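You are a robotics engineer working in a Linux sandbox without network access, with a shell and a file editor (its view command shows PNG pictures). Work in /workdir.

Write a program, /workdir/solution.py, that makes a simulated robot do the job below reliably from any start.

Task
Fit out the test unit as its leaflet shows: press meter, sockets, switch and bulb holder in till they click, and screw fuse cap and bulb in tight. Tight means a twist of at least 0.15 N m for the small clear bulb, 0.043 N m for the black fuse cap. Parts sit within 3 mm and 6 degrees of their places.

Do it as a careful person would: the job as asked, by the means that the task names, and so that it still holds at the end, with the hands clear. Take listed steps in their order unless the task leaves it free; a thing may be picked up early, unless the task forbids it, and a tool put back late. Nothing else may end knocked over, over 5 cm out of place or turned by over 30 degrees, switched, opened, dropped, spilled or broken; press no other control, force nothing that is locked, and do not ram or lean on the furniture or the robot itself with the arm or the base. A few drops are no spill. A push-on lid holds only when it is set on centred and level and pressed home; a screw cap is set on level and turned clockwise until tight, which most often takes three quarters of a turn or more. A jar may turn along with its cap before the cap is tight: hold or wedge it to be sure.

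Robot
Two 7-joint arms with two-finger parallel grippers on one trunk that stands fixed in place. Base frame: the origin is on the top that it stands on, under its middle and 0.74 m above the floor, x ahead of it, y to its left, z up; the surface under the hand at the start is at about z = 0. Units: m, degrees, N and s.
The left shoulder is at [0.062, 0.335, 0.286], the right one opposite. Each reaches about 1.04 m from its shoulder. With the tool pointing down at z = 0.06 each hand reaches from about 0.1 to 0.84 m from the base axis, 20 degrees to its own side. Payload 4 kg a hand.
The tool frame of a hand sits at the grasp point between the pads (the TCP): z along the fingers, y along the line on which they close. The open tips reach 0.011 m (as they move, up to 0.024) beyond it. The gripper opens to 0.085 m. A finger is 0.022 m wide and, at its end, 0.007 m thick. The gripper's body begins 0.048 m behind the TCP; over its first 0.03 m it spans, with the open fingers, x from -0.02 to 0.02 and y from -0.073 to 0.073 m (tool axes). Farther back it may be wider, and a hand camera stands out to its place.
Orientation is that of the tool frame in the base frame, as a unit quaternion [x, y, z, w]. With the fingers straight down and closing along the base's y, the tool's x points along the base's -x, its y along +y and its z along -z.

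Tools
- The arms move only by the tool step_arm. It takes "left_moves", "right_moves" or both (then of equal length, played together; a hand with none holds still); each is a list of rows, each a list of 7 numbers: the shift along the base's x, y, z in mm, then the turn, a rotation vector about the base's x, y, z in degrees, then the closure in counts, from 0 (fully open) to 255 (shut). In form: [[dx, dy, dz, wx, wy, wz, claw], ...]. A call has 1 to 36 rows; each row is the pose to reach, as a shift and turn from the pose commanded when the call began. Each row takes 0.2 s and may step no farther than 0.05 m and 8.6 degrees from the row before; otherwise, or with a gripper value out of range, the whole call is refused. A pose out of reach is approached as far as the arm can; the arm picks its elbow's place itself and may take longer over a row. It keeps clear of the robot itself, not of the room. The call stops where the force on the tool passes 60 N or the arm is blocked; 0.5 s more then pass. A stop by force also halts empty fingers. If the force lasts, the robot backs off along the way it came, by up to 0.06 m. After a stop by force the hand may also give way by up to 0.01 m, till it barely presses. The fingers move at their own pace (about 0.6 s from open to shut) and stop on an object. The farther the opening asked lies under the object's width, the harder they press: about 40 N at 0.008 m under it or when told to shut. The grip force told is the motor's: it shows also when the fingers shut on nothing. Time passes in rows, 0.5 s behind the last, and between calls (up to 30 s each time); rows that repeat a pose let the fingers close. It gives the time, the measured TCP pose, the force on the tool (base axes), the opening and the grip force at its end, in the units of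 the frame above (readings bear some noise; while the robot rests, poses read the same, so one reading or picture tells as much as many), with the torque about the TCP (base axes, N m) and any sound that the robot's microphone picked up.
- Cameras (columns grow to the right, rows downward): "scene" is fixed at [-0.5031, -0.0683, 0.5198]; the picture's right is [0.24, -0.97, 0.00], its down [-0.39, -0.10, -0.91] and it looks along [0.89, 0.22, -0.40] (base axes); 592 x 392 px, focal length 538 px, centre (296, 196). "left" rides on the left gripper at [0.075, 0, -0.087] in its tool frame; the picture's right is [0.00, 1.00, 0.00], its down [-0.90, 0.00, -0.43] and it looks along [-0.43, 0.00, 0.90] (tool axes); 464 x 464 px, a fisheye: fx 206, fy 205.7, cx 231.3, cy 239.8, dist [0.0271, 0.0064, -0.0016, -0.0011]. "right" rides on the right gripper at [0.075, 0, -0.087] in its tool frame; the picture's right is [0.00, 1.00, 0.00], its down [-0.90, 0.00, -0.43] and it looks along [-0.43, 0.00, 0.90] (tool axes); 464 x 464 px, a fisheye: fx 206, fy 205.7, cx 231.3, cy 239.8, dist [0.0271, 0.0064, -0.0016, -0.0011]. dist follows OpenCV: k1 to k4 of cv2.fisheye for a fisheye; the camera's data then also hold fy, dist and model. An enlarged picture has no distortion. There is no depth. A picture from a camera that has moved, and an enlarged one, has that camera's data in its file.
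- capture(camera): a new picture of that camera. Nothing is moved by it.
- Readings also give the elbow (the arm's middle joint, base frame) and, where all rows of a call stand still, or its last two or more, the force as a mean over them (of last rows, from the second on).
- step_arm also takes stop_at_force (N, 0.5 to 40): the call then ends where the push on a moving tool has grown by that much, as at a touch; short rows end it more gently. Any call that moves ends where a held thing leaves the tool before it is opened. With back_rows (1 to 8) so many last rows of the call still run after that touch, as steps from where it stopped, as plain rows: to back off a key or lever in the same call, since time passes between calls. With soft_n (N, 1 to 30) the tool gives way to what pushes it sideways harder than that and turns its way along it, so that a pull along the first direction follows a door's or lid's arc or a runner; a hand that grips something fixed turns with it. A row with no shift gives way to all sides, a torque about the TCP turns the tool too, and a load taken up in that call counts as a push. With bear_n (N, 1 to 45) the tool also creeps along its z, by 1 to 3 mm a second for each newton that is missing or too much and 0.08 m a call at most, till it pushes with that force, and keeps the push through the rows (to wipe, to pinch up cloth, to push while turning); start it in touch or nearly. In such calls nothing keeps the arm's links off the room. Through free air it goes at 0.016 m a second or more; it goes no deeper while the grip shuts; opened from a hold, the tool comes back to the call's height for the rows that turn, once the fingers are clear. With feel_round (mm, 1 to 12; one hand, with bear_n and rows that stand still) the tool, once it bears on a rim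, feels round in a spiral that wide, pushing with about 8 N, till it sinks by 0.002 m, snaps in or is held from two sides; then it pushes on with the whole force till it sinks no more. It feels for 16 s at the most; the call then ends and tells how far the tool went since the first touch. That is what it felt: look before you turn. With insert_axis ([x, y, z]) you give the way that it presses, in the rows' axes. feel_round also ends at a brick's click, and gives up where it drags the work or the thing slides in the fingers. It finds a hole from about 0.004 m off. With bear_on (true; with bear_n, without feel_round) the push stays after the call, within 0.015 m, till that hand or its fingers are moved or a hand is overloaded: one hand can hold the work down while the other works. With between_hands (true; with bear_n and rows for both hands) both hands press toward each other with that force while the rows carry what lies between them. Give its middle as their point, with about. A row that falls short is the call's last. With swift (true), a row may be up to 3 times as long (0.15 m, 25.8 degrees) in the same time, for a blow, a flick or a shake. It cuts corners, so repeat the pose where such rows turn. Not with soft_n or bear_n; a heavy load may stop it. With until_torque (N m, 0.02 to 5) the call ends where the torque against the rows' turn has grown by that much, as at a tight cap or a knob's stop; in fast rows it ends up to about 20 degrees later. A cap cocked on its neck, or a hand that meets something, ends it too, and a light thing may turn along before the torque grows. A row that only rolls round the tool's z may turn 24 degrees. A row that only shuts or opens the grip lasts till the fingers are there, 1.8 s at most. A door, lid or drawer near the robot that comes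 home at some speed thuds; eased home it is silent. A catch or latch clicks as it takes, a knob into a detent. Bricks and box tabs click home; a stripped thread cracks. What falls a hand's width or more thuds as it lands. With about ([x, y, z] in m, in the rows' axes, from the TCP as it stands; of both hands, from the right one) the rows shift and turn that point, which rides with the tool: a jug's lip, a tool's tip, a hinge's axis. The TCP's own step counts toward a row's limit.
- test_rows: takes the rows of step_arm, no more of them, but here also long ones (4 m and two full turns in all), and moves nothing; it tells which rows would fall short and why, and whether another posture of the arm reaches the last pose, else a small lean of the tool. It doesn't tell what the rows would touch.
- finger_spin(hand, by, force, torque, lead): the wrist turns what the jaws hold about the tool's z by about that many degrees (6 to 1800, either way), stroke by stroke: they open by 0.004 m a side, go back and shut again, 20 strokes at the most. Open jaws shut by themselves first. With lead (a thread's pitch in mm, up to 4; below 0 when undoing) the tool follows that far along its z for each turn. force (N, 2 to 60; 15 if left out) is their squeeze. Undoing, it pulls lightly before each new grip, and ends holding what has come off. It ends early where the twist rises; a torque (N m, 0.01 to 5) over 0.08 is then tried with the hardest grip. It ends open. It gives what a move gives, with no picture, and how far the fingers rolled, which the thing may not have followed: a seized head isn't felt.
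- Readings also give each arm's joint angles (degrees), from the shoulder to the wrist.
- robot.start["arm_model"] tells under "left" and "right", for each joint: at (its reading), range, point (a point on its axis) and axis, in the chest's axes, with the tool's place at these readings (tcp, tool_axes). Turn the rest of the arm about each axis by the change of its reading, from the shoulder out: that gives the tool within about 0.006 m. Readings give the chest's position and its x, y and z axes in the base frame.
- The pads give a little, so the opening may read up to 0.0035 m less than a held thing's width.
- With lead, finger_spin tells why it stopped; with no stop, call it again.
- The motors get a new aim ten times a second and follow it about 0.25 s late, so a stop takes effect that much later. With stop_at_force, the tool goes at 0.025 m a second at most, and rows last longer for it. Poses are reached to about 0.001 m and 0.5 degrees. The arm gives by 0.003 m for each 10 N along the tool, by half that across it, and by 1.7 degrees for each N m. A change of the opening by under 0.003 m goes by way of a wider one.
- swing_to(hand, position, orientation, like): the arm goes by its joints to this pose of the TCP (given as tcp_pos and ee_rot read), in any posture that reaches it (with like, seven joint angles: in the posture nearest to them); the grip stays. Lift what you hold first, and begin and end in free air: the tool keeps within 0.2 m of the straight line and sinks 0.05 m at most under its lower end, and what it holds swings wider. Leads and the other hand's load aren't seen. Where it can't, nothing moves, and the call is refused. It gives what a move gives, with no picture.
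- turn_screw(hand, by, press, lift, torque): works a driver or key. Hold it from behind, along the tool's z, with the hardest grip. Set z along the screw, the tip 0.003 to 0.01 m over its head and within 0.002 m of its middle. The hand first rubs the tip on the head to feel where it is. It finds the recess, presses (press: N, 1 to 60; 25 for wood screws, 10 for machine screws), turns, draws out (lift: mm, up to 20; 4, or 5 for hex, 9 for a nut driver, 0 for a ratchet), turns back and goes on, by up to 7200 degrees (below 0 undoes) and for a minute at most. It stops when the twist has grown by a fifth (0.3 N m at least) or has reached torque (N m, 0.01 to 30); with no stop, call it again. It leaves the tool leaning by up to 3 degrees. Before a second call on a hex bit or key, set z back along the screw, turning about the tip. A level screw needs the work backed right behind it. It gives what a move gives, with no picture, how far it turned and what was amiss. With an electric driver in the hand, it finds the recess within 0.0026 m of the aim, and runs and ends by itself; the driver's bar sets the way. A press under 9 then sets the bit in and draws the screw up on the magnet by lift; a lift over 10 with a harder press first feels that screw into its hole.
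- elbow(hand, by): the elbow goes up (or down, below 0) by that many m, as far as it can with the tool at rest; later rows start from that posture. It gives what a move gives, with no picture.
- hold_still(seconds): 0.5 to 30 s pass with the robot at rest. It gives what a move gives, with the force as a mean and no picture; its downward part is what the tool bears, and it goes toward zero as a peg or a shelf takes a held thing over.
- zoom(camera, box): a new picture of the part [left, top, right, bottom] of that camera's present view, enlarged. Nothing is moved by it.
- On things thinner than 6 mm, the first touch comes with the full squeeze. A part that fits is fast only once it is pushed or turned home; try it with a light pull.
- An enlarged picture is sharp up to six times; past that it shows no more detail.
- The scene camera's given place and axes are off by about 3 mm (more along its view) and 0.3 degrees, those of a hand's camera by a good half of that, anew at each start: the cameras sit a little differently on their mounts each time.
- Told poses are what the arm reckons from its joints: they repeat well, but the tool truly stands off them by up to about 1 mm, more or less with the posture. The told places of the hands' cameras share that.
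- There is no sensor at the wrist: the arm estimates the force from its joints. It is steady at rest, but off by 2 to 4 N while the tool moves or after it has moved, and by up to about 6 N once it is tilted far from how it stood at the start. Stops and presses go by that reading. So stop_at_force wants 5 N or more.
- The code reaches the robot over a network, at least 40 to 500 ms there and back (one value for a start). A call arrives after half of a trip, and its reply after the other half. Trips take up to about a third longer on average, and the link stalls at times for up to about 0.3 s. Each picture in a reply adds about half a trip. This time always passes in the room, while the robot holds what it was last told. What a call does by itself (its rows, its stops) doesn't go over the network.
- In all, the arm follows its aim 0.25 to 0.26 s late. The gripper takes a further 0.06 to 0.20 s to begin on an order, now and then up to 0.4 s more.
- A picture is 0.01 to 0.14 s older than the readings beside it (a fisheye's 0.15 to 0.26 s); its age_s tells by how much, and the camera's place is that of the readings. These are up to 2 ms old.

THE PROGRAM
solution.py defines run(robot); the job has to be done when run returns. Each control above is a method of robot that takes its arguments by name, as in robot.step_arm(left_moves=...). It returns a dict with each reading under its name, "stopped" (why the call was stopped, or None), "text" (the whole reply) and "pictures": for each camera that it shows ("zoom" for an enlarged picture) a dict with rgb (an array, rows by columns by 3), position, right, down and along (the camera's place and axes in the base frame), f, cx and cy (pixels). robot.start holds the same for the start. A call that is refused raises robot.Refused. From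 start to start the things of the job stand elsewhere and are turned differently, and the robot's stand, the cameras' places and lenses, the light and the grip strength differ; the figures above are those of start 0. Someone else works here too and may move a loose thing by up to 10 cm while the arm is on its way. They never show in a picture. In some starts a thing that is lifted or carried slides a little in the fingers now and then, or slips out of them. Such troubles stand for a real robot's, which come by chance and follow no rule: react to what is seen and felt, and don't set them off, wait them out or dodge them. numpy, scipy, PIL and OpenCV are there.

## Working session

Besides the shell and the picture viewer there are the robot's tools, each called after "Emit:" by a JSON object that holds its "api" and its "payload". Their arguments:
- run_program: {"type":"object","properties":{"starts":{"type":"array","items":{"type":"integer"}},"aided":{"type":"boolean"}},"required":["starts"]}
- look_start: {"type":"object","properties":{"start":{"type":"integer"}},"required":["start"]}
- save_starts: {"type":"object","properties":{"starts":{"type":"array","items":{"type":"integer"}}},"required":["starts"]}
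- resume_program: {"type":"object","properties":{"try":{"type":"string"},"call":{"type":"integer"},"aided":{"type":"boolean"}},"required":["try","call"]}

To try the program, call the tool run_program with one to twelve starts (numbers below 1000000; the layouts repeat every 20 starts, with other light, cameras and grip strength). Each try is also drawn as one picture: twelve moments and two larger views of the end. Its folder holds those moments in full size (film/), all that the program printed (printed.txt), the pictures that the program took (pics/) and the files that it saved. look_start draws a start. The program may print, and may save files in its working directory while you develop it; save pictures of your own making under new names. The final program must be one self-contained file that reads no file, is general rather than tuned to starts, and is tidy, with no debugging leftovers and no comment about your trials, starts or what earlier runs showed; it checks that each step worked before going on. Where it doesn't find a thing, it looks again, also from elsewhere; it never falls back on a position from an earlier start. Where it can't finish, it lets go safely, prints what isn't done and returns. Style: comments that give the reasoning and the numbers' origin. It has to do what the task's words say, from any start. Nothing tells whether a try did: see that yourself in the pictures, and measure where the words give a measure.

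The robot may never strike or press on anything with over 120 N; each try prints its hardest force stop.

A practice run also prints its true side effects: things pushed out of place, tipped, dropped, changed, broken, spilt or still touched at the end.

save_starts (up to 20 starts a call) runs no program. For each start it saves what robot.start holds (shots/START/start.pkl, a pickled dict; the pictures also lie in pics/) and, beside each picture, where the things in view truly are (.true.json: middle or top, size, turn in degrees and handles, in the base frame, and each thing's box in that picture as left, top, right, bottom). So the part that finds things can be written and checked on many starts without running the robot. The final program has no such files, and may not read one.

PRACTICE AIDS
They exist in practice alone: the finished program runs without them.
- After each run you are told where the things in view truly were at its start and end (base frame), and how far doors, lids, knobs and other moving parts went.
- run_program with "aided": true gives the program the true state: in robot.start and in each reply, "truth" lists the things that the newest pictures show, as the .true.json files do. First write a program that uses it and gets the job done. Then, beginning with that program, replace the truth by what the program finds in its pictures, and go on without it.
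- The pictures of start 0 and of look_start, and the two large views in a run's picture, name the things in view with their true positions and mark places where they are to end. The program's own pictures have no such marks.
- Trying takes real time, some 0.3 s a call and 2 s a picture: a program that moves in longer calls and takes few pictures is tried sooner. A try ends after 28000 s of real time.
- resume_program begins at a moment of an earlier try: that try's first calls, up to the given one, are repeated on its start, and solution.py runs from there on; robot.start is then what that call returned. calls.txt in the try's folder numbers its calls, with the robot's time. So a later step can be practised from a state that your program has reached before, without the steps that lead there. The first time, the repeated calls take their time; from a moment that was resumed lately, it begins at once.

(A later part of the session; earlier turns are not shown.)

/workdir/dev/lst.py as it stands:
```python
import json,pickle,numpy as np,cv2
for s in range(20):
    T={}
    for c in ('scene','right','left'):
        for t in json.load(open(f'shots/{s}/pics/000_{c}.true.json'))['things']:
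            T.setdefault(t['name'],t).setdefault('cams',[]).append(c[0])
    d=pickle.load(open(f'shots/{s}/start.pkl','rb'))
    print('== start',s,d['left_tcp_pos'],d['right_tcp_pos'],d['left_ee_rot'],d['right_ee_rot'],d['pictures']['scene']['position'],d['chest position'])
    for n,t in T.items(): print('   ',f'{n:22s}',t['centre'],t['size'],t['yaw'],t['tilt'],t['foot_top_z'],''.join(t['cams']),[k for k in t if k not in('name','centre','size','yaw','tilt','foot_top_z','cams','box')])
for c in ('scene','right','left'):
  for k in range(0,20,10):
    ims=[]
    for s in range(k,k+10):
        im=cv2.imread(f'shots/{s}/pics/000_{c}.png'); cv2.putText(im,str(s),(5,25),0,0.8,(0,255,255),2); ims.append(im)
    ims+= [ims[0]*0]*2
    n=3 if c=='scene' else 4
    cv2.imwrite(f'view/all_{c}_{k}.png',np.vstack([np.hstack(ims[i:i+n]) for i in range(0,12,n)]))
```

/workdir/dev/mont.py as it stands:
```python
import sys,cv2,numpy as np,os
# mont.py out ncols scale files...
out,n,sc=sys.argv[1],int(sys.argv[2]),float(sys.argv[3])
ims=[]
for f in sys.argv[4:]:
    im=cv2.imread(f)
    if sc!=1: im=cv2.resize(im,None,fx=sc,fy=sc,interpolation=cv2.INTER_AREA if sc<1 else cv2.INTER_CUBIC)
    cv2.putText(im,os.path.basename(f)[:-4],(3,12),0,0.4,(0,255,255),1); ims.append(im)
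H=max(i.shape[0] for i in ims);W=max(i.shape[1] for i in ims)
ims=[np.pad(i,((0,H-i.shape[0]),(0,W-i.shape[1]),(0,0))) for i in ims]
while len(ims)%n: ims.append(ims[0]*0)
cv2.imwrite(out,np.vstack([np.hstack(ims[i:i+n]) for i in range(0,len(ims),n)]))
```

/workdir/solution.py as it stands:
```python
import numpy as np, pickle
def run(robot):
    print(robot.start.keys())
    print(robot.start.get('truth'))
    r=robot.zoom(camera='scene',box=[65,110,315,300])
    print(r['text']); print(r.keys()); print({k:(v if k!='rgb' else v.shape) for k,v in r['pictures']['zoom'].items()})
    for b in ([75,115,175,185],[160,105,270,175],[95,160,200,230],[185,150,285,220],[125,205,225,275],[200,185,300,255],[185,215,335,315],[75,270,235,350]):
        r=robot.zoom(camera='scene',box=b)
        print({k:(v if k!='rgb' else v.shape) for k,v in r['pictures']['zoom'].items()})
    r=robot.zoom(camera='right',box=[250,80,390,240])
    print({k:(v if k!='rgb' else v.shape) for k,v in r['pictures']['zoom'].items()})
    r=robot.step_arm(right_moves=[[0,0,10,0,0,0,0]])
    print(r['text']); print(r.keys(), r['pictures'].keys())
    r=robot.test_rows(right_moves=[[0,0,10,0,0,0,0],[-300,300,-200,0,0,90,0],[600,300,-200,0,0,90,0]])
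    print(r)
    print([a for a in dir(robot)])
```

View /workdir/view/a.png

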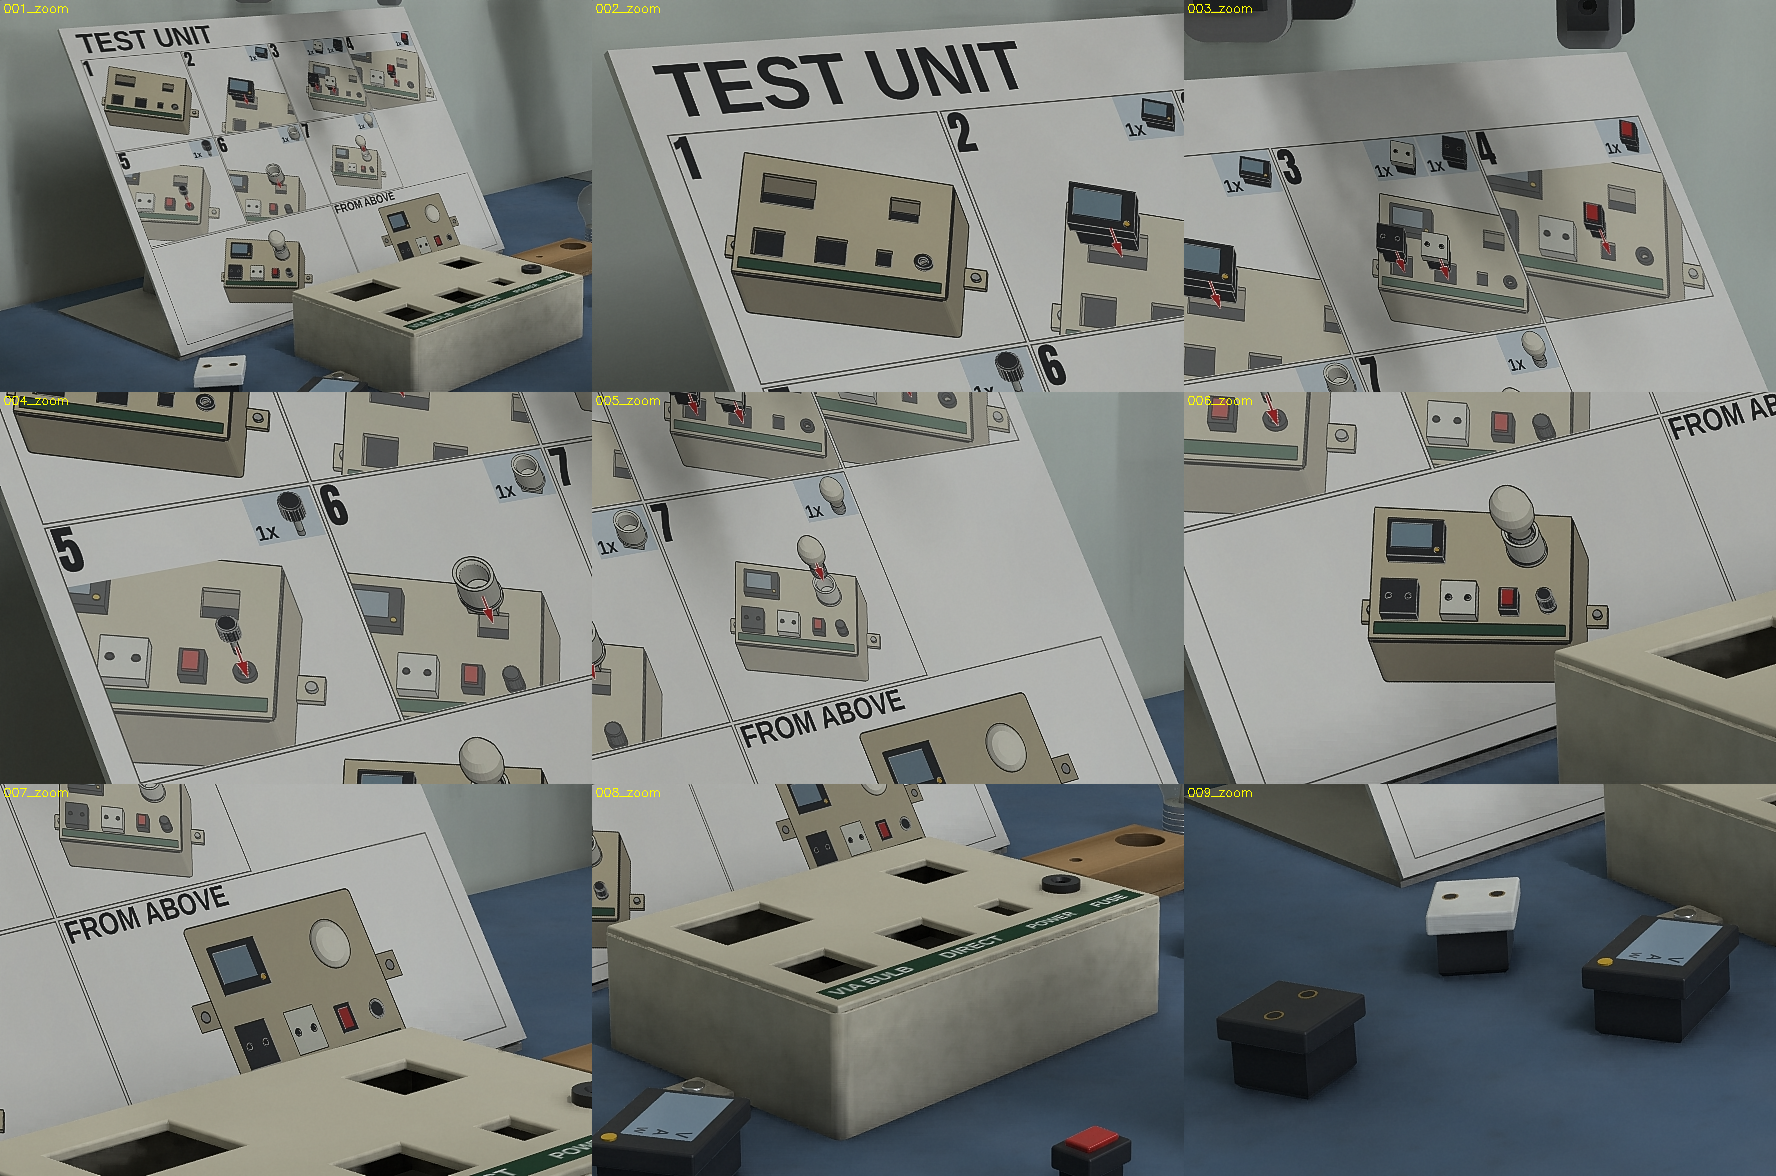

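```bash
cd /workdir
cat > dev/mini.py <<'E'
import numpy as np, pickle, cv2, time
from scipy.spatial.transform import Rotation as Rot
DOWN=np.array([[-1.,0,0],[0,1,0],[0,0,-1]])
def Rz(d): return Rot.from_euler('z',d,degrees=True).as_matrix()
def Ry(d): return Rot.from_euler('y',d,degrees=True).as_matrix()
def Rx(d): return Rot.from_euler('x',d,degrees=True).as_matrix()
def project(c,P):
    d=np.asarray(P,float)-c['position']
    x,y,z=d@c['right'],d@c['down'],d@c['along']
    if c.get('model')=='fisheye':
        r=np.hypot(x,y)+1e-12; t=np.arctan2(r,z); k=c['dist']
        td=t*(1+k[0]*t**2+k[1]*t**4+k[2]*t**6+k[3]*t**8)
        return np.stack([c['cx']+c['f']*td*x/r,c['cy']+c['fy']*td*y/r],-1)
    return np.stack([c['cx']+c['f']*x/z,c['cy']+c.get('fy',c['f'])*y/z],-1)
class B:
    def __init__(s,robot):
        s.r=robot; s.st=dict(robot.start); s.claw={'left':0,'right':0}; s.shots=[]; s.n=0
        s.cam={}
        for h in ('left','right'):
            c=robot.start['pictures'].get(h) or s.call('capture',camera=h)['pictures'][h]; p,R=s.pose(h)
            s.cam[h]=dict(c,position=R.T@(c['position']-p),right=R.T@c['right'],down=R.T@c['down'],along=R.T@c['along'])
    def call(s,name,**k):
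        r=getattr(s.r,name)(**k); s.n+=1
        if 'left_tcp_pos' in r: s.st=r
        return r
    def pose(s,h): return np.array(s.st[h+'_tcp_pos']),Rot.from_quat(s.st[h+'_ee_rot']).as_matrix()
    def show(s,h,tag=''):
        r=s.st
        known=('time_s','left_','right_','chest')
        extra=[l for l in r['text'].split('\n') if not l.startswith(known)]
        print(s.n,tag,r['time_s'],r[h+'_tcp_pos'],r[h+'_ee_rot'],'F',r[h+'_wrist_force'],'M',r[h+'_moment'],'w',r[h+'_gripper_width'],r[h+'_gripper_force'],'q',r[h+'_joint angles'],r['stopped'],extra)
    def go(s,h,p,R=None,claw=None,step=0.04,hold=0,**k):
        p0,R0=s.pose(h); R=R0 if R is None else R
        if claw is not None: s.claw[h]=claw
        d=np.array(p)-p0; w=Rot.from_matrix(R@R0.T).as_rotvec(degrees=True)
        n=max(1,int(np.ceil(max(np.linalg.norm(d)/step,np.linalg.norm(w)/8))))
        rows=[[*map(float,d*1000*i/n),*map(float,w*i/n),s.claw[h]] for i in range(1,n+1)]
        rows+=[rows[-1]]*hold
        r=s.call('step_arm',**{h+'_moves':rows},**k)
        p1,R1=s.pose(h)
        s.show(h,'go err %s %.2f'%(np.round((p1-p)*1000,1),np.degrees(Rot.from_matrix(R@R1.T).magnitude())))
        return r
    def zoom(s,h,P,half,tag=''):
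        p,R=s.pose(h); uv=project(s.cam[h],R.T@(np.array(P)-p))
        dist=np.linalg.norm(R.T@(np.array(P)-p)-s.cam[h]['position']); k=max(206*np.arctan(half/dist),36)
        box=[int(np.clip(v,0,464)) for v in (uv[0]-k,uv[1]-k,uv[0]+k,uv[1]+k)]
        r=s.call('zoom',camera=h,box=box)
        s.shots.append(dict(r['pictures']['zoom'],tag=tag,hand=h,p=p,R=R,n=s.n,box=box,truth=r.get('truth'),w=s.st[h+'_gripper_width']))
    def cap(s,h,tag=''):
        r=s.call('capture',camera=h); p,R=s.pose(h if h!='scene' else 'left')
        s.shots.append(dict(r['pictures'][h],tag=tag,hand=h,p=p,R=R,n=s.n,truth=r.get('truth')))
    def szoom(s,P,half,tag=''):
        c=getattr(s,'sc',None) or s.r.start['pictures'].get('scene') or s.call('capture',camera='scene')['pictures']['scene']; s.sc=c
        uv=project(c,P); k=c['f']*half/np.linalg.norm(np.array(P)-c['position'])
        r=s.call('zoom',camera='scene',box=[int(max(0,uv[0]-1.5*k)),int(max(0,uv[1]-k)),int(min(592,uv[0]+1.5*k)),int(min(392,uv[1]+k))])
        s.shots.append(dict(r['pictures']['zoom'],tag=tag,hand='scene',n=s.n,truth=r.get('truth'),st={k:v for k,v in s.st.items() if k!='pictures'}))
    def save(s): pickle.dump(s.shots,open('shots.pkl','wb'))
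E
cat > dev/e1.py <<'E'
def run(robot):
    b=B(robot)
    import os,sys; print(os.getcwd(), os.path.exists('/workdir/dev'), sys.version)
    t=time.process_time(); A=np.random.rand(500,500); [A@A for i in range(20)]; x=0
    for i in range(3000000): x+=i
    print('cpu',time.process_time()-t)
    try:
        h='right'
        b.go('left',[0.35,0.55,0.3])
        for name,P in (('switch',[0.373,-0.24,0.02]),('fuse',[0.399,-0.195,0.02]),('stand',[0.42,-0.123,0.02]),('bulb',[0.24,-0.072,0.04]),('holder',[0.184,0.051,0.025])):
            P=np.array(P)
            b.go(h,P+[0,0,0.09],DOWN); b.zoom(h,P,0.06 if name in('stand',) else 0.045 if name=='bulb' else 0.03,name)
        b.cap(h,'holder')
        U=np.array([0.37,0.10,0.06])
        b.go(h,[0.2,0.05,0.2])
        for yaw in (0,60,120,180,240):
            b.go(h,U+[0,0,0.12],Rz(yaw)@DOWN); b.zoom(h,U,0.135,'unit'); b.cap(h,'unitfull')
            b.zoom(h,U+[-0.04,-0.06,0],0.04,'unitfuse')
        b.go(h,U+[0,0,0.12],Rz(120)@DOWN)
        b.go(h,U+[0,0,0.12],Rz(0)@DOWN)
        # side views
        b.go(h,[0.35,-0.25,0.2],Rz(60)@DOWN)
        for name,P,yaw in (('switch',[0.373,-0.24,0.015],131),('switch',[0.373,-0.24,0.015],41),('fuse',[0.399,-0.195,0.017],10)):
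            R=Rz(yaw)@Ry(-48)@DOWN; P=np.array(P)
            b.go(h,P-R[:,2]*0.06,R); b.zoom(h,P,0.025,name+'side')
        b.go(h,[0.3,-0.2,0.2],Rz(90)@DOWN)
        for name,P,yaw in (('bulb',[0.24,-0.072,0.037],90),('holder',[0.184,0.051,0.02],170)):
            R=Rz(yaw)@Ry(-48 if name=='bulb' else -35)@DOWN; P=np.array(P)
            b.go(h,P-R[:,2]*0.07+[0,0,0.1],R)
            b.go(h,P-R[:,2]*0.07,R); b.zoom(h,P,0.045 if name=='bulb' else 0.03,name+'side'); b.cap(h,name+'sidefull')
            b.go(h,P-R[:,2]*0.07+[0,0,0.1],R)
        b.zoom(h,[0,0,0.07],0.12,'pole')
        b.go(h,[0.3,-0.3,0.3],Rz(90)@DOWN)
        h='left'
        for name,P in (('white',[0.458,0.247,0.02]),('black',[0.374,0.264,0.02]),('meter',[0.212,0.201,0.02])):
            P=np.array(P)
            b.go(h,P+[0,0,0.09],DOWN); b.zoom(h,P,0.04,name)
    finally:
        b.save()
E
cat dev/mini.py dev/e1.py > solution.py
```

```text
(no output)
```

Emit:
{"api": "run_program", "payload": {"starts": [11], "aided": true}}

```text
start 11: the program ran to its end; ended at 59 s after 61 calls; force stops 0; side effects: none; picture: runs/004_start11/film.png
truly, at the start (base frame, m): panel meter middle [0.212, 0.201, 0.015], turned -43.0 degrees; black socket module middle [0.374, 0.264, 0.015], turned -90.0 degrees; white socket module middle [0.458, 0.247, 0.015], turned -161.0 degrees; red switch module middle [0.373, -0.24, 0.013], turned -139.0 degrees; black fuse cap middle [0.399, -0.195, 0.017], turned 170.0 degrees; white bulb holder middle [0.184, 0.051, 0.019], turned 39.0 degrees; small clear bulb middle [0.24, -0.072, 0.037], turned 37.0 degrees; bulb stand middle [0.42, -0.123, 0.013], turned -90.0 degrees; test unit leaflet middle [0.614, 0.102, 0.133], turned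 -90.0 degrees
truly, at the end (base frame, m): panel meter middle [0.212, 0.201, 0.015], turned -43.0 degrees; black socket module middle [0.374, 0.264, 0.015], turned -90.0 degrees; white socket module middle [0.458, 0.247, 0.015], turned -161.0 degrees; red switch module middle [0.373, -0.24, 0.013], turned -139.0 degrees; black fuse cap middle [0.399, -0.195, 0.017], turned 170.0 degrees; white bulb holder middle [0.184, 0.051, 0.019], turned 39.0 degrees; small clear bulb middle [0.24, -0.072, 0.037], turned 37.0 degrees; bulb stand middle [0.42, -0.123, 0.013], turned -90.0 degrees; test unit leaflet middle [0.614, 0.102, 0.133], turned -90.0 degrees; blue contact plate middle [0.255, -0.64, 0.025], turned -90.0 degrees; teal cell middle [0.115, -0.583, 0.015], turned -90.0 degrees; red contact plate middle [0.215, -0.64, 0.025], turned -90.0 degrees
err [ 13.6 -93.5   4.8] 41.67 46.7 [0.2371, -0.0495, 0.1821] [0.853, -0.41, -0.288, -0.146] F [-0.5, 0.5, -0.4] M [0.1, 0.01, -0.26] w 0.0852 0.0 q [9.7, 110.7, -156.6, 125.0, 69.7, 117.6, 175.4] None ['right hand out of reach, approached as far as the arm can: row 5 (row 5: joint 6, 7 at its end (1 is at the shoulder); short by 0.004 m and 2.0 degrees)', "right joints allow a turn about the tool's z of: [360.0, 0.0]"]
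50 go err [ 12.3 -92.6 104.6] 41.99 47.6 [0.2358, -0.0486, 0.1819] [0.852, -0.412, -0.287, -0.148] F [0.5, 0.6, 0.0] M [0.02, 0.16, -0.23] w 0.0852 0.1 q [9.8, 110.5, -156.4, 125.3, 69.8, 117.4, 175.0] None ['right hand out of reach, approached as far as the arm can: row 1 (row 1: joint 6, 7 at its end (1 is at the shoulder); short by 0.022 m and 7.0 degrees)', "right joints allow a turn about the tool's z of: [360.0, 0.0]"]
53 go err [ 11.5 -91.7   4.4] 41.42 48.9 [0.235, -0.0477, 0.1817] [0.854, -0.408, -0.288, -0.146] F [0.7, 1.7, -0.5] M [-0.06, 0.11, -0.09] w 0.0852 0.0 q [10.1, 110.5, -156.3, 125.1, 69.8, 117.4, 175.4] None ['right hand out of reach, approached as far as the arm can: row 1 (row 1: joint 6, 7 at its end (1 is at the shoulder); short by 0.015 m and 7.0 degrees)', "right joints allow a turn about the tool's z of: [360.0, 0.0]"]
55 go err [-0.1 -0.8  0.6] 0.57 51.4 [0.2999, -0.3008, 0.3006] [-0.705, 0.709, -0.001, -0.004] F [0.1, -0.1, -0.4] M [0.03, 0.16, 0.03] w 0.0852 0.1 q [-36.6, 65.8, -138.5, 113.9, 42.4, 117.5, 169.1] None ["right joints allow a turn about the tool's z of: [360.0, 0.0]"]
56 go err [0.  1.6 0.6] 0.26 54.8 [0.458, 0.2486, 0.1106] [-0.002, 1.0, 0.0, 0.001] F [-1.3, 0.1, 0.4] M [-0.14, -0.45, -0.02] w 0.0852 0.0 q [143.4, -60.3, 96.0, 112.2, 63.9, 74.2, 109.5] None ["left joints allow a turn about the tool's z of: [70.0, -330.0]"]
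58 go err [-0.1 -1.5 -0.1] 0.43 57.0 [0.3739, 0.2625, 0.1099] [0.003, 1.0, 0.001, -0.002] F [0.1, 0.4, 0.7] M [-0.06, 0.05, 0.01] w 0.0852 0.0 q [137.8, -56.4, 91.3, 127.2, 62.5, 69.7, 100.8] None ["left joints allow a turn about the tool's z of: [90.0, -330.0]"]
60 go err [26.1  9.9  0.2] 0.40 59.0 [0.2381, 0.2109, 0.1102] [-0.002, 1.0, -0.002, 0.002] F [-0.6, 0.8, -0.1] M [-0.22, -0.16, -0.02] w 0.0852 0.1 q [151.6, -49.2, 82.5, 145.1, 59.0, 61.2, 68.4] None ['left hand out of reach, approached as far as the arm can: row 5 (row 5: joint 4 at its end (1 is at the shoulder); short by 0.028 m and 0.0 degrees)', "left joints allow a turn about the tool's z of: [130.0, -310.0]"]
```

```bash
cd /workdir; ls runs/004_start11; sed -e 's/\["\?right joints.*//' runs/004_start11/printed.txt | cut -c1-330 | head -24; python3 dev/mont.py view/a.png 4 1 $(ls runs/004_start11/pics/*_zoom.png | sed -n '1,7p;16,23p')
```

```text
calls.txt
film
film.png
pics
printed.txt
shots.pkl
solution.py
/workdir/runs/004_start11 True 3.13.15 (main, Aug  5 2026, 12:25:43) [GCC 15.3.0]
cpu 0.21126596800000003
1 go err [-0.2 -0.5  0. ] 0.00 3.0 [0.3498, 0.5495, 0.3] [-0.001, 1.0, 0.0, 0.0] F [-1.5, -0.2, -0.6] M [0.18, -0.18, 0.12] w 0.0852 0.1 q [91.6, -57.1, 63.7, 99.9, 51.6, 105.8, 155.0] None ["left joints allow a turn about the tool's z of: [30.0, -360.0]"]
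2 go err [-0.1 -0.3  0.3] 0.11 4.8 [0.3729, -0.2403, 0.1103] [0.0, 1.0, 0.001, 0.0] F [-1.4, 0.7, 1.0] M [-0.08, -0.08, -0.03] w 0.0852 0.0 q [-4.3, 23.2, -25.7, 124.4, 16.8, 35.7, 146.7] None 
4 go err [-0.1  0.9 -0.3] 0.16 6.1 [0.3989, -0.1941, 0.1097] [0.0, 1.0, -0.001, -0.001] F [0.2, 0.6, 1.0] M [-0.15, -0.09, 0.07] w 0.0852 0.0 q [2.9, 27.1, -25.1, 117.3, 17.8, 39.4, 140.4] None 
6 go err [ 0.4 -0.5 -0.4] 0.20 7.5 [0.4204, -0.1235, 0.1096] [-0.001, 1.0, -0.001, -0.001] F [-0.8, 2.2, -0.7] M [-0.42, -0.21, 0.01] w 0.0852 0.0 q [13.3, 31.7, -23.3, 108.1, 17.5, 43.8, 133.8] None 
8 go err [-0.3 -0.2  0.7] 0.36 9.6 [0.2397, -0.0722, 0.1307] [0.001, 1.0, 0.0, 0.003] F [-0.5, 1.0, 0.6] M [-0.1, -0.13, 0.11] w 0.0852 0.1 q [32.3, 19.4, -28.6, 124.8, 15.1, 38.9, 108.7] None 
10 go err [ 0.1  0.4 -0.2] 0.26 11.4 [0.1841, 0.0514, 0.1148] [0.001, 1.0, 0.0, -0.002] F [1.2, 0.7, 0.3] M [-0.07, 0.19, 0.08] w 0.0852 0.0 q [53.3, 30.1, -25.7, 110.5, 18.2, 43.4, 90.6] None 
13 go err [ 0.6 -0.5  0.5] 0.34 13.1 [0.2006, 0.0495, 0.2005] [0.001, 1.0, 0.003, -0.002] F [-0.3, 1.4, -1.2] M [-0.25, -0.07, 0.01] w 0.0852 0.1 q [48.3, 22.3, -28.4, 102.9, 12.0, 57.6, 98.5] None 
14 go err [-1.5  0.9  0.3] 0.47 15.4 [0.3685, 0.1009, 0.1803] [-0.001, 1.0, -0.004, 0.0] F [-1.0, 1.1, -1.8] M [-0.15, -0.26, 0.08] w 0.0852 0.1 q [40.3, 38.8, -25.1, 78.7, 17.0, 66.5, 112.7] None 
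18 go err [ 0.5 -0.5 -0.9] 0.15 19.1 [0.3705, 0.0995, 0.1791] [-0.501, 0.866, 0.001, 0.0] F [0.0, 0.3, 0.0] M [-0.03, 0.01, -0.05] w 0.0852 0.0 q [32.5, 42.0, -39.5, 79.1, 27.2, 68.3, 165.4] None 
22 go err [-0.1 -1.1 -0.9] 18.88 22.3 [0.3699, 0.0989, 0.1791] [0.772, -0.635, -0.002, 0.001] F [-2.2, 1.5, -1.0] M [-0.14, -0.29, 0.1] w 0.0852 0.0 q [25.0, 83.8, -117.0, 78.7, 88.6, 117.5, 175.5] None ['right hand out of reach, approached as far as the arm can: row 6 (row 6: joint 6, 7 at its end (1 is at the shoulder); short 
26 go err [-1.5 -0.9 -0.6] 78.88 23.8 [0.3685, 0.0991, 0.1794] [0.772, -0.635, -0.002, 0.001] F [-1.3, 0.9, -0.9] M [0.0, -0.13, 0.1] w 0.0852 0.1 q [25.0, 83.7, -116.9, 78.8, 88.5, 117.5, 175.3] None ['right hand out of reach, approached as far as the arm can: row 1 (row 1: joint 6, 7 at its end (1 is at the shoulder); short by
30 go err [-2.3 -1.2 -0.6] 138.39 25.5 [0.3677, 0.0988, 0.1794] [0.775, -0.632, 0.002, -0.002] F [-0.7, 1.6, -0.6] M [-0.18, -0.08, 0.04] w 0.0852 0.0 q [25.1, 83.6, -116.7, 79.3, 88.6, 117.4, 175.3] None ['right hand out of reach, approached as far as the arm can: row 1 (row 1: joint 6, 7 at its end (1 is at the shoulder); shor
34 go err [-3.2 -2.2 -0.6] 18.40 27.0 [0.3668, 0.0978, 0.1794] [0.775, -0.632, 0.002, -0.002] F [-0.4, 1.7, -0.7] M [-0.2, 0.0, 0.01] w 0.0852 0.0 q [25.0, 83.6, -116.8, 79.7, 88.4, 117.4, 175.1] None ['right hand out of reach, approached as far as the arm can: row 1 (row 1: joint 6, 7 at its end (1 is at the shoulder); short by
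35 go err [ 0.4  0.4 -0.2] 0.51 30.3 [0.3704, 0.1004, 0.1798] [-0.002, 1.0, 0.0, 0.004] F [0.7, 1.4, -2.0] M [-0.19, 0.11, 0.06] w 0.0852 0.0 q [20.3, 66.7, -90.1, 78.5, 67.5, 94.7, 80.4] None 
36 go err [-0.7 -0.6  0.1] 0.16 32.9 [0.3493, -0.2506, 0.2001] [-0.5, 0.866, -0.001, -0.001] F [0.0, 1.4, -0.4] M [-0.1, 0.0, 0.12] w 0.0852 0.1 q [-30.5, 72.8, -121.0, 119.5, 58.5, 106.6, 141.5] None 
37 go err [-32.9  15.6  85.9] 49.66 34.6 [0.3694, -0.2581, 0.141] [-0.68, 0.711, 0.163, 0.075] F [0.4, 0.0, 0.2] M [0.07, 0.1, -0.04] w 0.0852 0.0 q [-33.7, 102.8, -137.0, 119.7, 67.6, 117.3, 175.7] None ['right hand out of reach, approached as far as the arm can: row 5 (row 5: joint 6, 7 at its end (1 is at the shoulder); short
39 go err [13.2  4.7 37.2] 24.72 36.7 [0.3525, -0.2646, 0.0923] [-0.49, 0.819, 0.157, 0.255] F [0.3, -0.7, -0.3] M [0.31, 0.03, -0.15] w 0.0852 0.0 q [-57.8, 107.1, -124.7, 144.8, 84.7, 91.3, 158.6] None ['right hand out of reach, approached as far as the arm can: row 5 (row 5: joint 4 at its end (1 is at the shoulder); short by
41 go err [ -2.4 -62.4  35. ] 53.52 37.7 [0.3527, -0.2651, 0.0921] [-0.49, 0.819, 0.158, 0.255] F [0.6, -0.8, -1.0] M [0.34, 0.04, -0.12] w 0.0852 0.1 q [-57.9, 107.3, -124.8, 144.7, 84.6, 91.4, 158.8] None ['right hand out of reach, approached as far as the arm can: row 1 (row 1: joint 4 at its end (1 is at the shoulder); short
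43 go err [-0.3  0.6  0. ] 0.40 39.8 [0.2997, -0.1994, 0.2] [-0.706, 0.708, -0.003, 0.001] F [-0.6, 0.1, 0.1] M [-0.01, -0.25, 0.07] w 0.0852 0.1 q [-21.0, 68.1, -120.0, 123.6, 54.9, 100.6, 157.9] None 
44 go err [ 10.7 -13.9   3.4] 8.60 42.0 [0.2507, -0.1379, 0.1872] [0.668, -0.664, -0.238, -0.239] F [0.7, 0.9, -0.7] M [0.07, 0.15, -0.08] w 0.0852 0.1 q [-42.6, 81.2, -126.2, 145.0, 67.9, 64.9, 159.5] None ['right hand out of reach, approached as far as the arm can: row 6 (row 6: joint 4 at its end (1 is at the shoulder); short
45 go err [ 10.7 -13.8 102. ] 8.49 43.3 [0.2507, -0.1378, 0.1858] [0.667, -0.664, -0.239, -0.239] F [-0.5, 0.2, 0.1] M [0.04, 0.05, -0.26] w 0.0852 0.1 q [-48.6, 73.9, -118.5, 144.9, 66.3, 53.4, 166.5] None ['right hand out of reach, approached as far as the arm can: row 1 (row 1: joint 4 at its end (1 is at the shoulder); short
48 go err [ 10.7 -14.    1.8] 8.52 44.6 [0.2507, -0.138, 0.1856] [0.668, -0.664, -0.239, -0.239] F [-0.7, -1.1, 0.3] M [0.13, 0.06, -0.29] w 0.0852 0.0 q [-51.5, 69.5, -114.7, 144.9, 64.4, 47.3, 170.9] None ['right hand out of reach, approached as far as the arm can: row 1 (row 1: joint 4 at its end (1 is at the shoulder); short
```

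View /workdir/view/a.png

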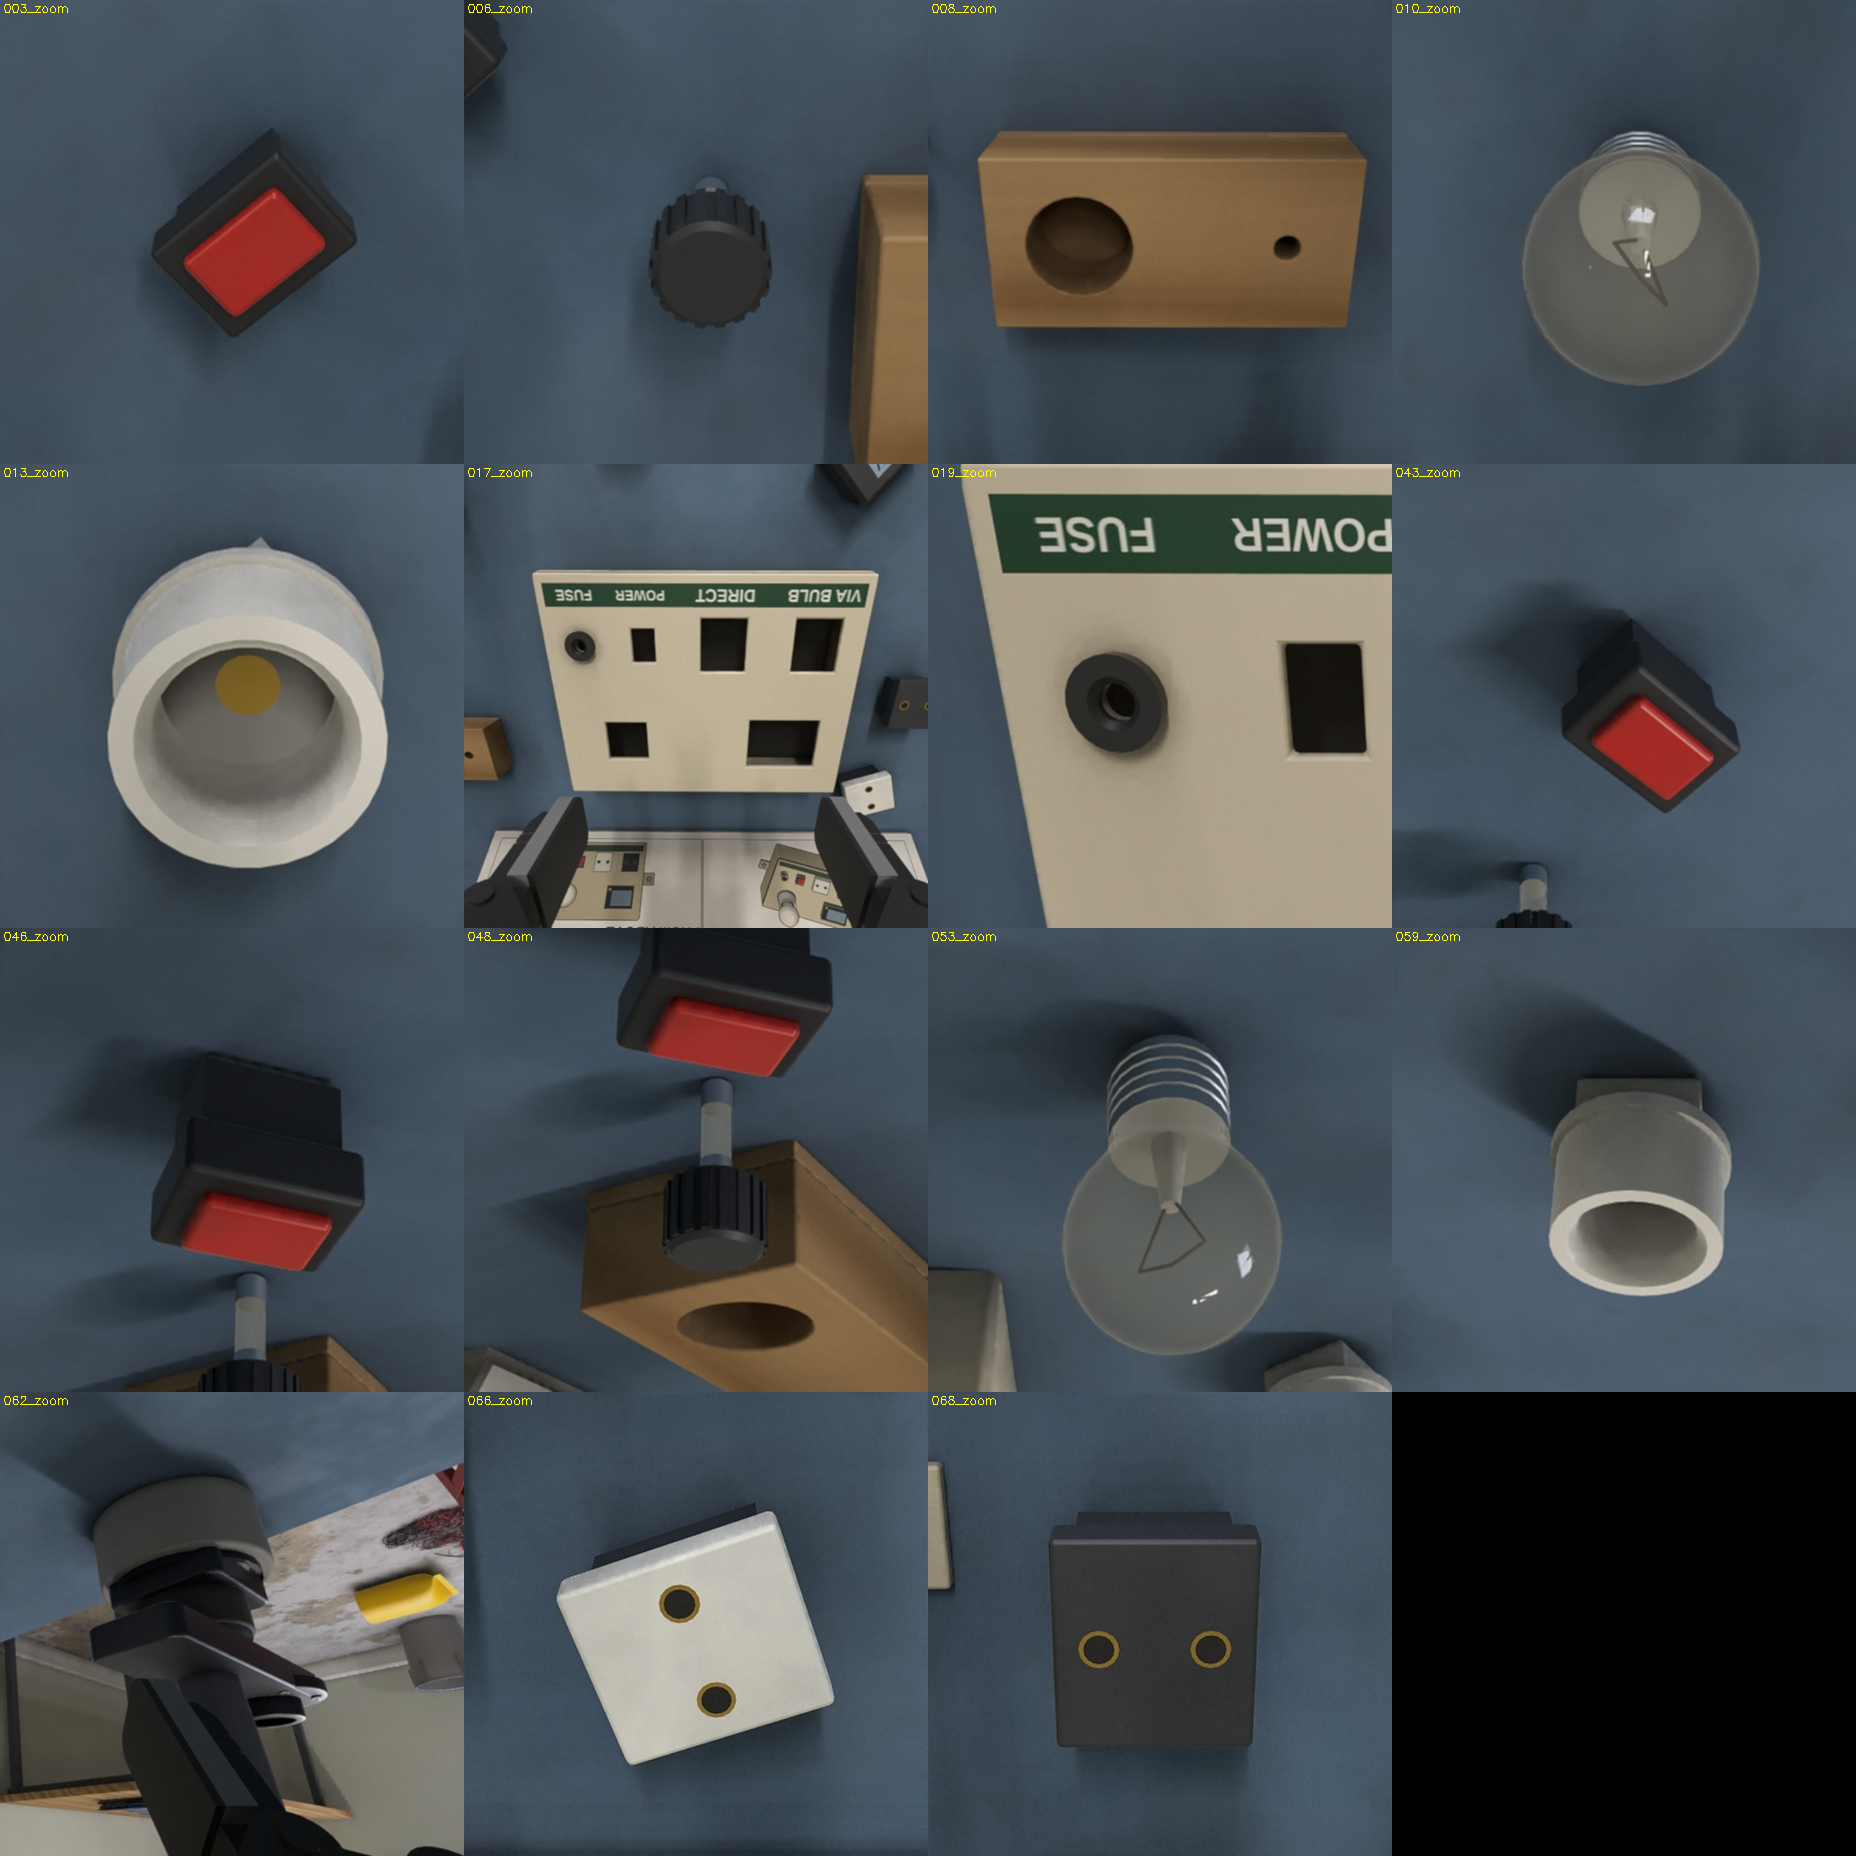

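```bash
cd /workdir; cat >> dev/mini.py <<'E'
SH={'left':np.array([0.06,0.33,0.2858]),'right':np.array([0.06,-0.33,0.2858])}
SIGN={'left':np.array([-1,1,1,1,1,1,1]),'right':np.array([1,1,-1,1,-1,1,-1])}
L1,L2,L3=0.4208,0.3144,0.3095
def fk(h,q):
    q=np.array(q)*SIGN[h]
    R=Rz(q[0])@Ry(q[1]); p=SH[h]+R[:,2]*L1
    R=R@Rz(q[2])@Ry(q[3]); p=p+R[:,2]*L2
    R=R@Rz(q[4])@Ry(q[5])@Rz(q[6]+180); return p+R[:,2]*L3,R
def ik(h,p,R):
    d=p-R[:,2]*L3-SH[h]; n=np.linalg.norm(d)
    az=np.degrees(np.arctan2(d[1],d[0]))
    j4=np.degrees(np.arccos(np.clip((n*n-L1*L1-L2*L2)/(2*L1*L2),-1,1)))
    j2=np.degrees(np.arccos(d[2]/n)-np.arccos(np.clip((n*n+L1*L1-L2*L2)/(2*L1*n),-1,1)))
    e=Rot.from_matrix((Rz(az)@Ry(j2+j4)).T@R@Rz(180)).as_euler('ZYZ',degrees=True)
    return np.array([az,j2,0,j4,*e])*SIGN[h]
def swing(b,h,p,R):
    p=np.array(p,float); q=ik(h,p,R)
    try:
        b.call('swing_to',hand=h,position=[float(v) for v in p],orientation=[float(v) for v in Rot.from_matrix(R).as_quat()],like=[float(v) for v in q])
        b.show(h,'swing want %s'%np.round(q,0)); return True
    except b.r.Refused as e:
        print('refused',np.round(q),e); return False
E
python3 - <<'E'
import sys; sys.path.insert(0,'dev')
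from mini import *
for s in (0,9,14,19):
    d=pickle.load(open(f'shots/{s}/start.pkl','rb'))
    for h in ('left','right'):
        p,R=fk(h,d[h+'_joint angles']); R0=Rot.from_quat(d[h+'_ee_rot']).as_matrix()
        print(s,h,np.round((p-d[h+'_tcp_pos'])*1000,1),np.round(Rot.from_matrix(R@R0.T).as_rotvec(degrees=True),1),d[h+'_joint angles'],np.round(ik(h,p,R)))
for s in range(20):
    d=pickle.load(open(f'shots/{s}/start.pkl','rb'))
    o=[]
    for h in ('left','right'):
        c=d['pictures'][h]; R0=Rot.from_quat(d[h+'_ee_rot']).as_matrix()
        o+=[np.round(R0.T@(c['position']-d[h+'_tcp_pos'])*1000,1),np.round(R0.T@c['along'],3),c['f'],c['cx'],c['cy']]
    if s<6: print(s,*o)
    print('    ',s,np.round(d['left_joint angles']),np.round(d['right_joint angles']))
E
```

```text
0 left [-10.3  -0.8   4.1] [ 0.  -0.1 -0.1] [19.6, 19.2, 55.3, 93.8, -16.3, 75.4, -141.6] [ -21.   13.    0.   94.   -0.   73. -159.]
0 right [ 1.4 -1.2 -0.3] [-0.1  0.1 -0.1] [49.2, 25.0, 0.3, 79.7, -0.2, 75.3, 131.0] [ 49.  25.  -0.  80.  -0.  75. 131.]
9 left [-3.1 12.5 -8.2] [-0. -0.  0.] [117.6, -41.4, 75.5, 98.0, 39.9, 93.4, 136.2] [  -5.    7.    0.   98.   -0.   75. -175.]
9 right [ 1.6  0.6 -0.6] [-0.   0.1  0.1] [34.4, 16.4, -9.4, 89.8, 2.7, 74.1, 135.9] [ 41.  16.  -0.  90.  -0.  74. 139.]
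14 left [14.4 -3.1 -9. ] [-0.   0.1  0. ] [-36.0, 42.4, -88.7, 85.5, 42.5, 92.5, 130.1] [ 10.  18.   0.  86.   0.  76. 170.]
14 right [ 7.5  1.2 -2.2] [-0.  -0.1 -0. ] [4.3, 23.0, -35.3, 87.6, 13.7, 73.7, 138.7] [ 28.  20.  -0.  88.   0.  72. 152.]
19 left [ 5.8 -1.5 -0.6] [-0.1 -0.1 -0. ] [13.4, 8.6, -26.2, 87.0, 3.8, 85.2, 140.5] [ 35.   8.   0.  87.  -0.  85. 145.]
19 right [12.1  0.1 -3.1] [-0.  -0.1 -0. ] [-24.6, 18.0, -57.5, 96.8, 15.8, 73.7, 143.9] [ 19.  12.  -0.  97.  -0.  71. 161.]
0 [ 75.   -0.4 -87.6] [-0.43  -0.001  0.903] 206.0 231.3 239.8 [ 74.9   1.2 -86.9] [-0.43  -0.002  0.903] 206.0 231.3 239.8
     0 [  20.   19.   55.   94.  -16.   75. -142.] [ 49.  25.   0.  80.  -0.  75. 131.]
1 [ 75.3   0.5 -87.3] [-0.43   0.001  0.903] 206.0 231.3 239.8 [ 73.9  -0.8 -86.8] [-0.43  -0.     0.903] 206.0 231.3 239.8
     1 [120. -34.  70. 102.  32.  91. 127.] [ -1.  22. -42.  85.  15.  78. 138.]
2 [ 74.6   0.  -87.5] [-0.43   0.001  0.903] 206.0 231.3 239.8 [ 76.2   0.3 -87.1] [-0.43   0.     0.903] 206.0 231.3 239.8
     2 [  13.   14.   45.   97.  -10.   74. -146.] [ 41.  18.  -4.  81.   1.  81. 135.]
3 [ 75.    0.1 -87.3] [-0.43  -0.001  0.903] 206.0 231.3 239.8 [ 76.    0.3 -86.8] [-0.43  -0.001  0.903] 206.0 231.3 239.8
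     3 [   1.    8.   32.   93.   -4.   80. -149.] [ 49.  23.  -0.  66.   0.  90. 131.]
4 [ 75.3   0.4 -87.3] [-0.43   0.001  0.903] 206.0 231.3 239.8 [ 74.3  -1.7 -86.6] [-0.43   0.001  0.903] 206.0 231.3 239.8
     4 [-41.  23. -60.  97.  21.  72. 155.] [ 27.  12. -16.  84.   3.  84. 138.]
5 [ 75.8   0.3 -87. ] [-0.432  0.001  0.902] 206.0 231.3 239.8 [ 73.9  -0.1 -86.9] [-0.433  0.001  0.902] 206.0 231.3 239.8
     5 [  -1.   27.   37.   85.  -16.   74. -141.] [ 46.  20.   1.  74.  -0.  86. 134.]
     6 [  18.   19.   34.   88.  -11.   76. -163.] [ 44.  20.  -2.  82.   1.  78. 134.]
     7 [ -12.   13.   28.   90.   -6.   78. -139.] [ 51.  27.   0.  77.   0.  76. 129.]
     8 [  -1.   26.   39.   85.  -16.   75. -139.] [ 48.  23.  -0.  79.   0.  78. 132.]
     9 [118. -41.  76.  98.  40.  93. 136.] [ 34.  16.  -9.  90.   3.  74. 136.]
     10 [  20.   14.   50.   94.  -11.   77. -148.] [ 49.  23.   1.  79.  -1.  78. 132.]
     11 [119. -35.  69. 102.  32.  91. 127.] [ 12.  25. -29.  85.  12.  73. 138.]
     12 [  25.   16.   58.   88.  -14.   84. -147.] [ 38.  18.  -7.  88.   2.  74. 135.]
     13 [  18.   16.   43.   81.  -11.   87. -155.] [ 48.  22.   0.  73.  -0.  85. 132.]
     14 [-36.  42. -89.  86.  42.  92. 130.] [  4.  23. -35.  88.  14.  74. 139.]
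     15 [ -7.  14. -37.  91.   9.  78. 149.] [-13.  18. -49.  84.  13.  84. 144.]
     16 [   4.   19.   31.   82.  -10.   82. -153.] [ 42.  21.  -4.  90.   1.  70. 134.]
     17 [-38.  33. -75.  91.  32.  81. 141.] [ -9.  20. -46.  92.  15.  74. 141.]
     18 [  33.   11.   64.  100.  -10.   75. -147.] [ 48.  22.   1.  78.  -0.  81. 133.]
     19 [ 13.   9. -26.  87.   4.  85. 140.] [-25.  18. -58.  97.  16.  74. 144.]
```

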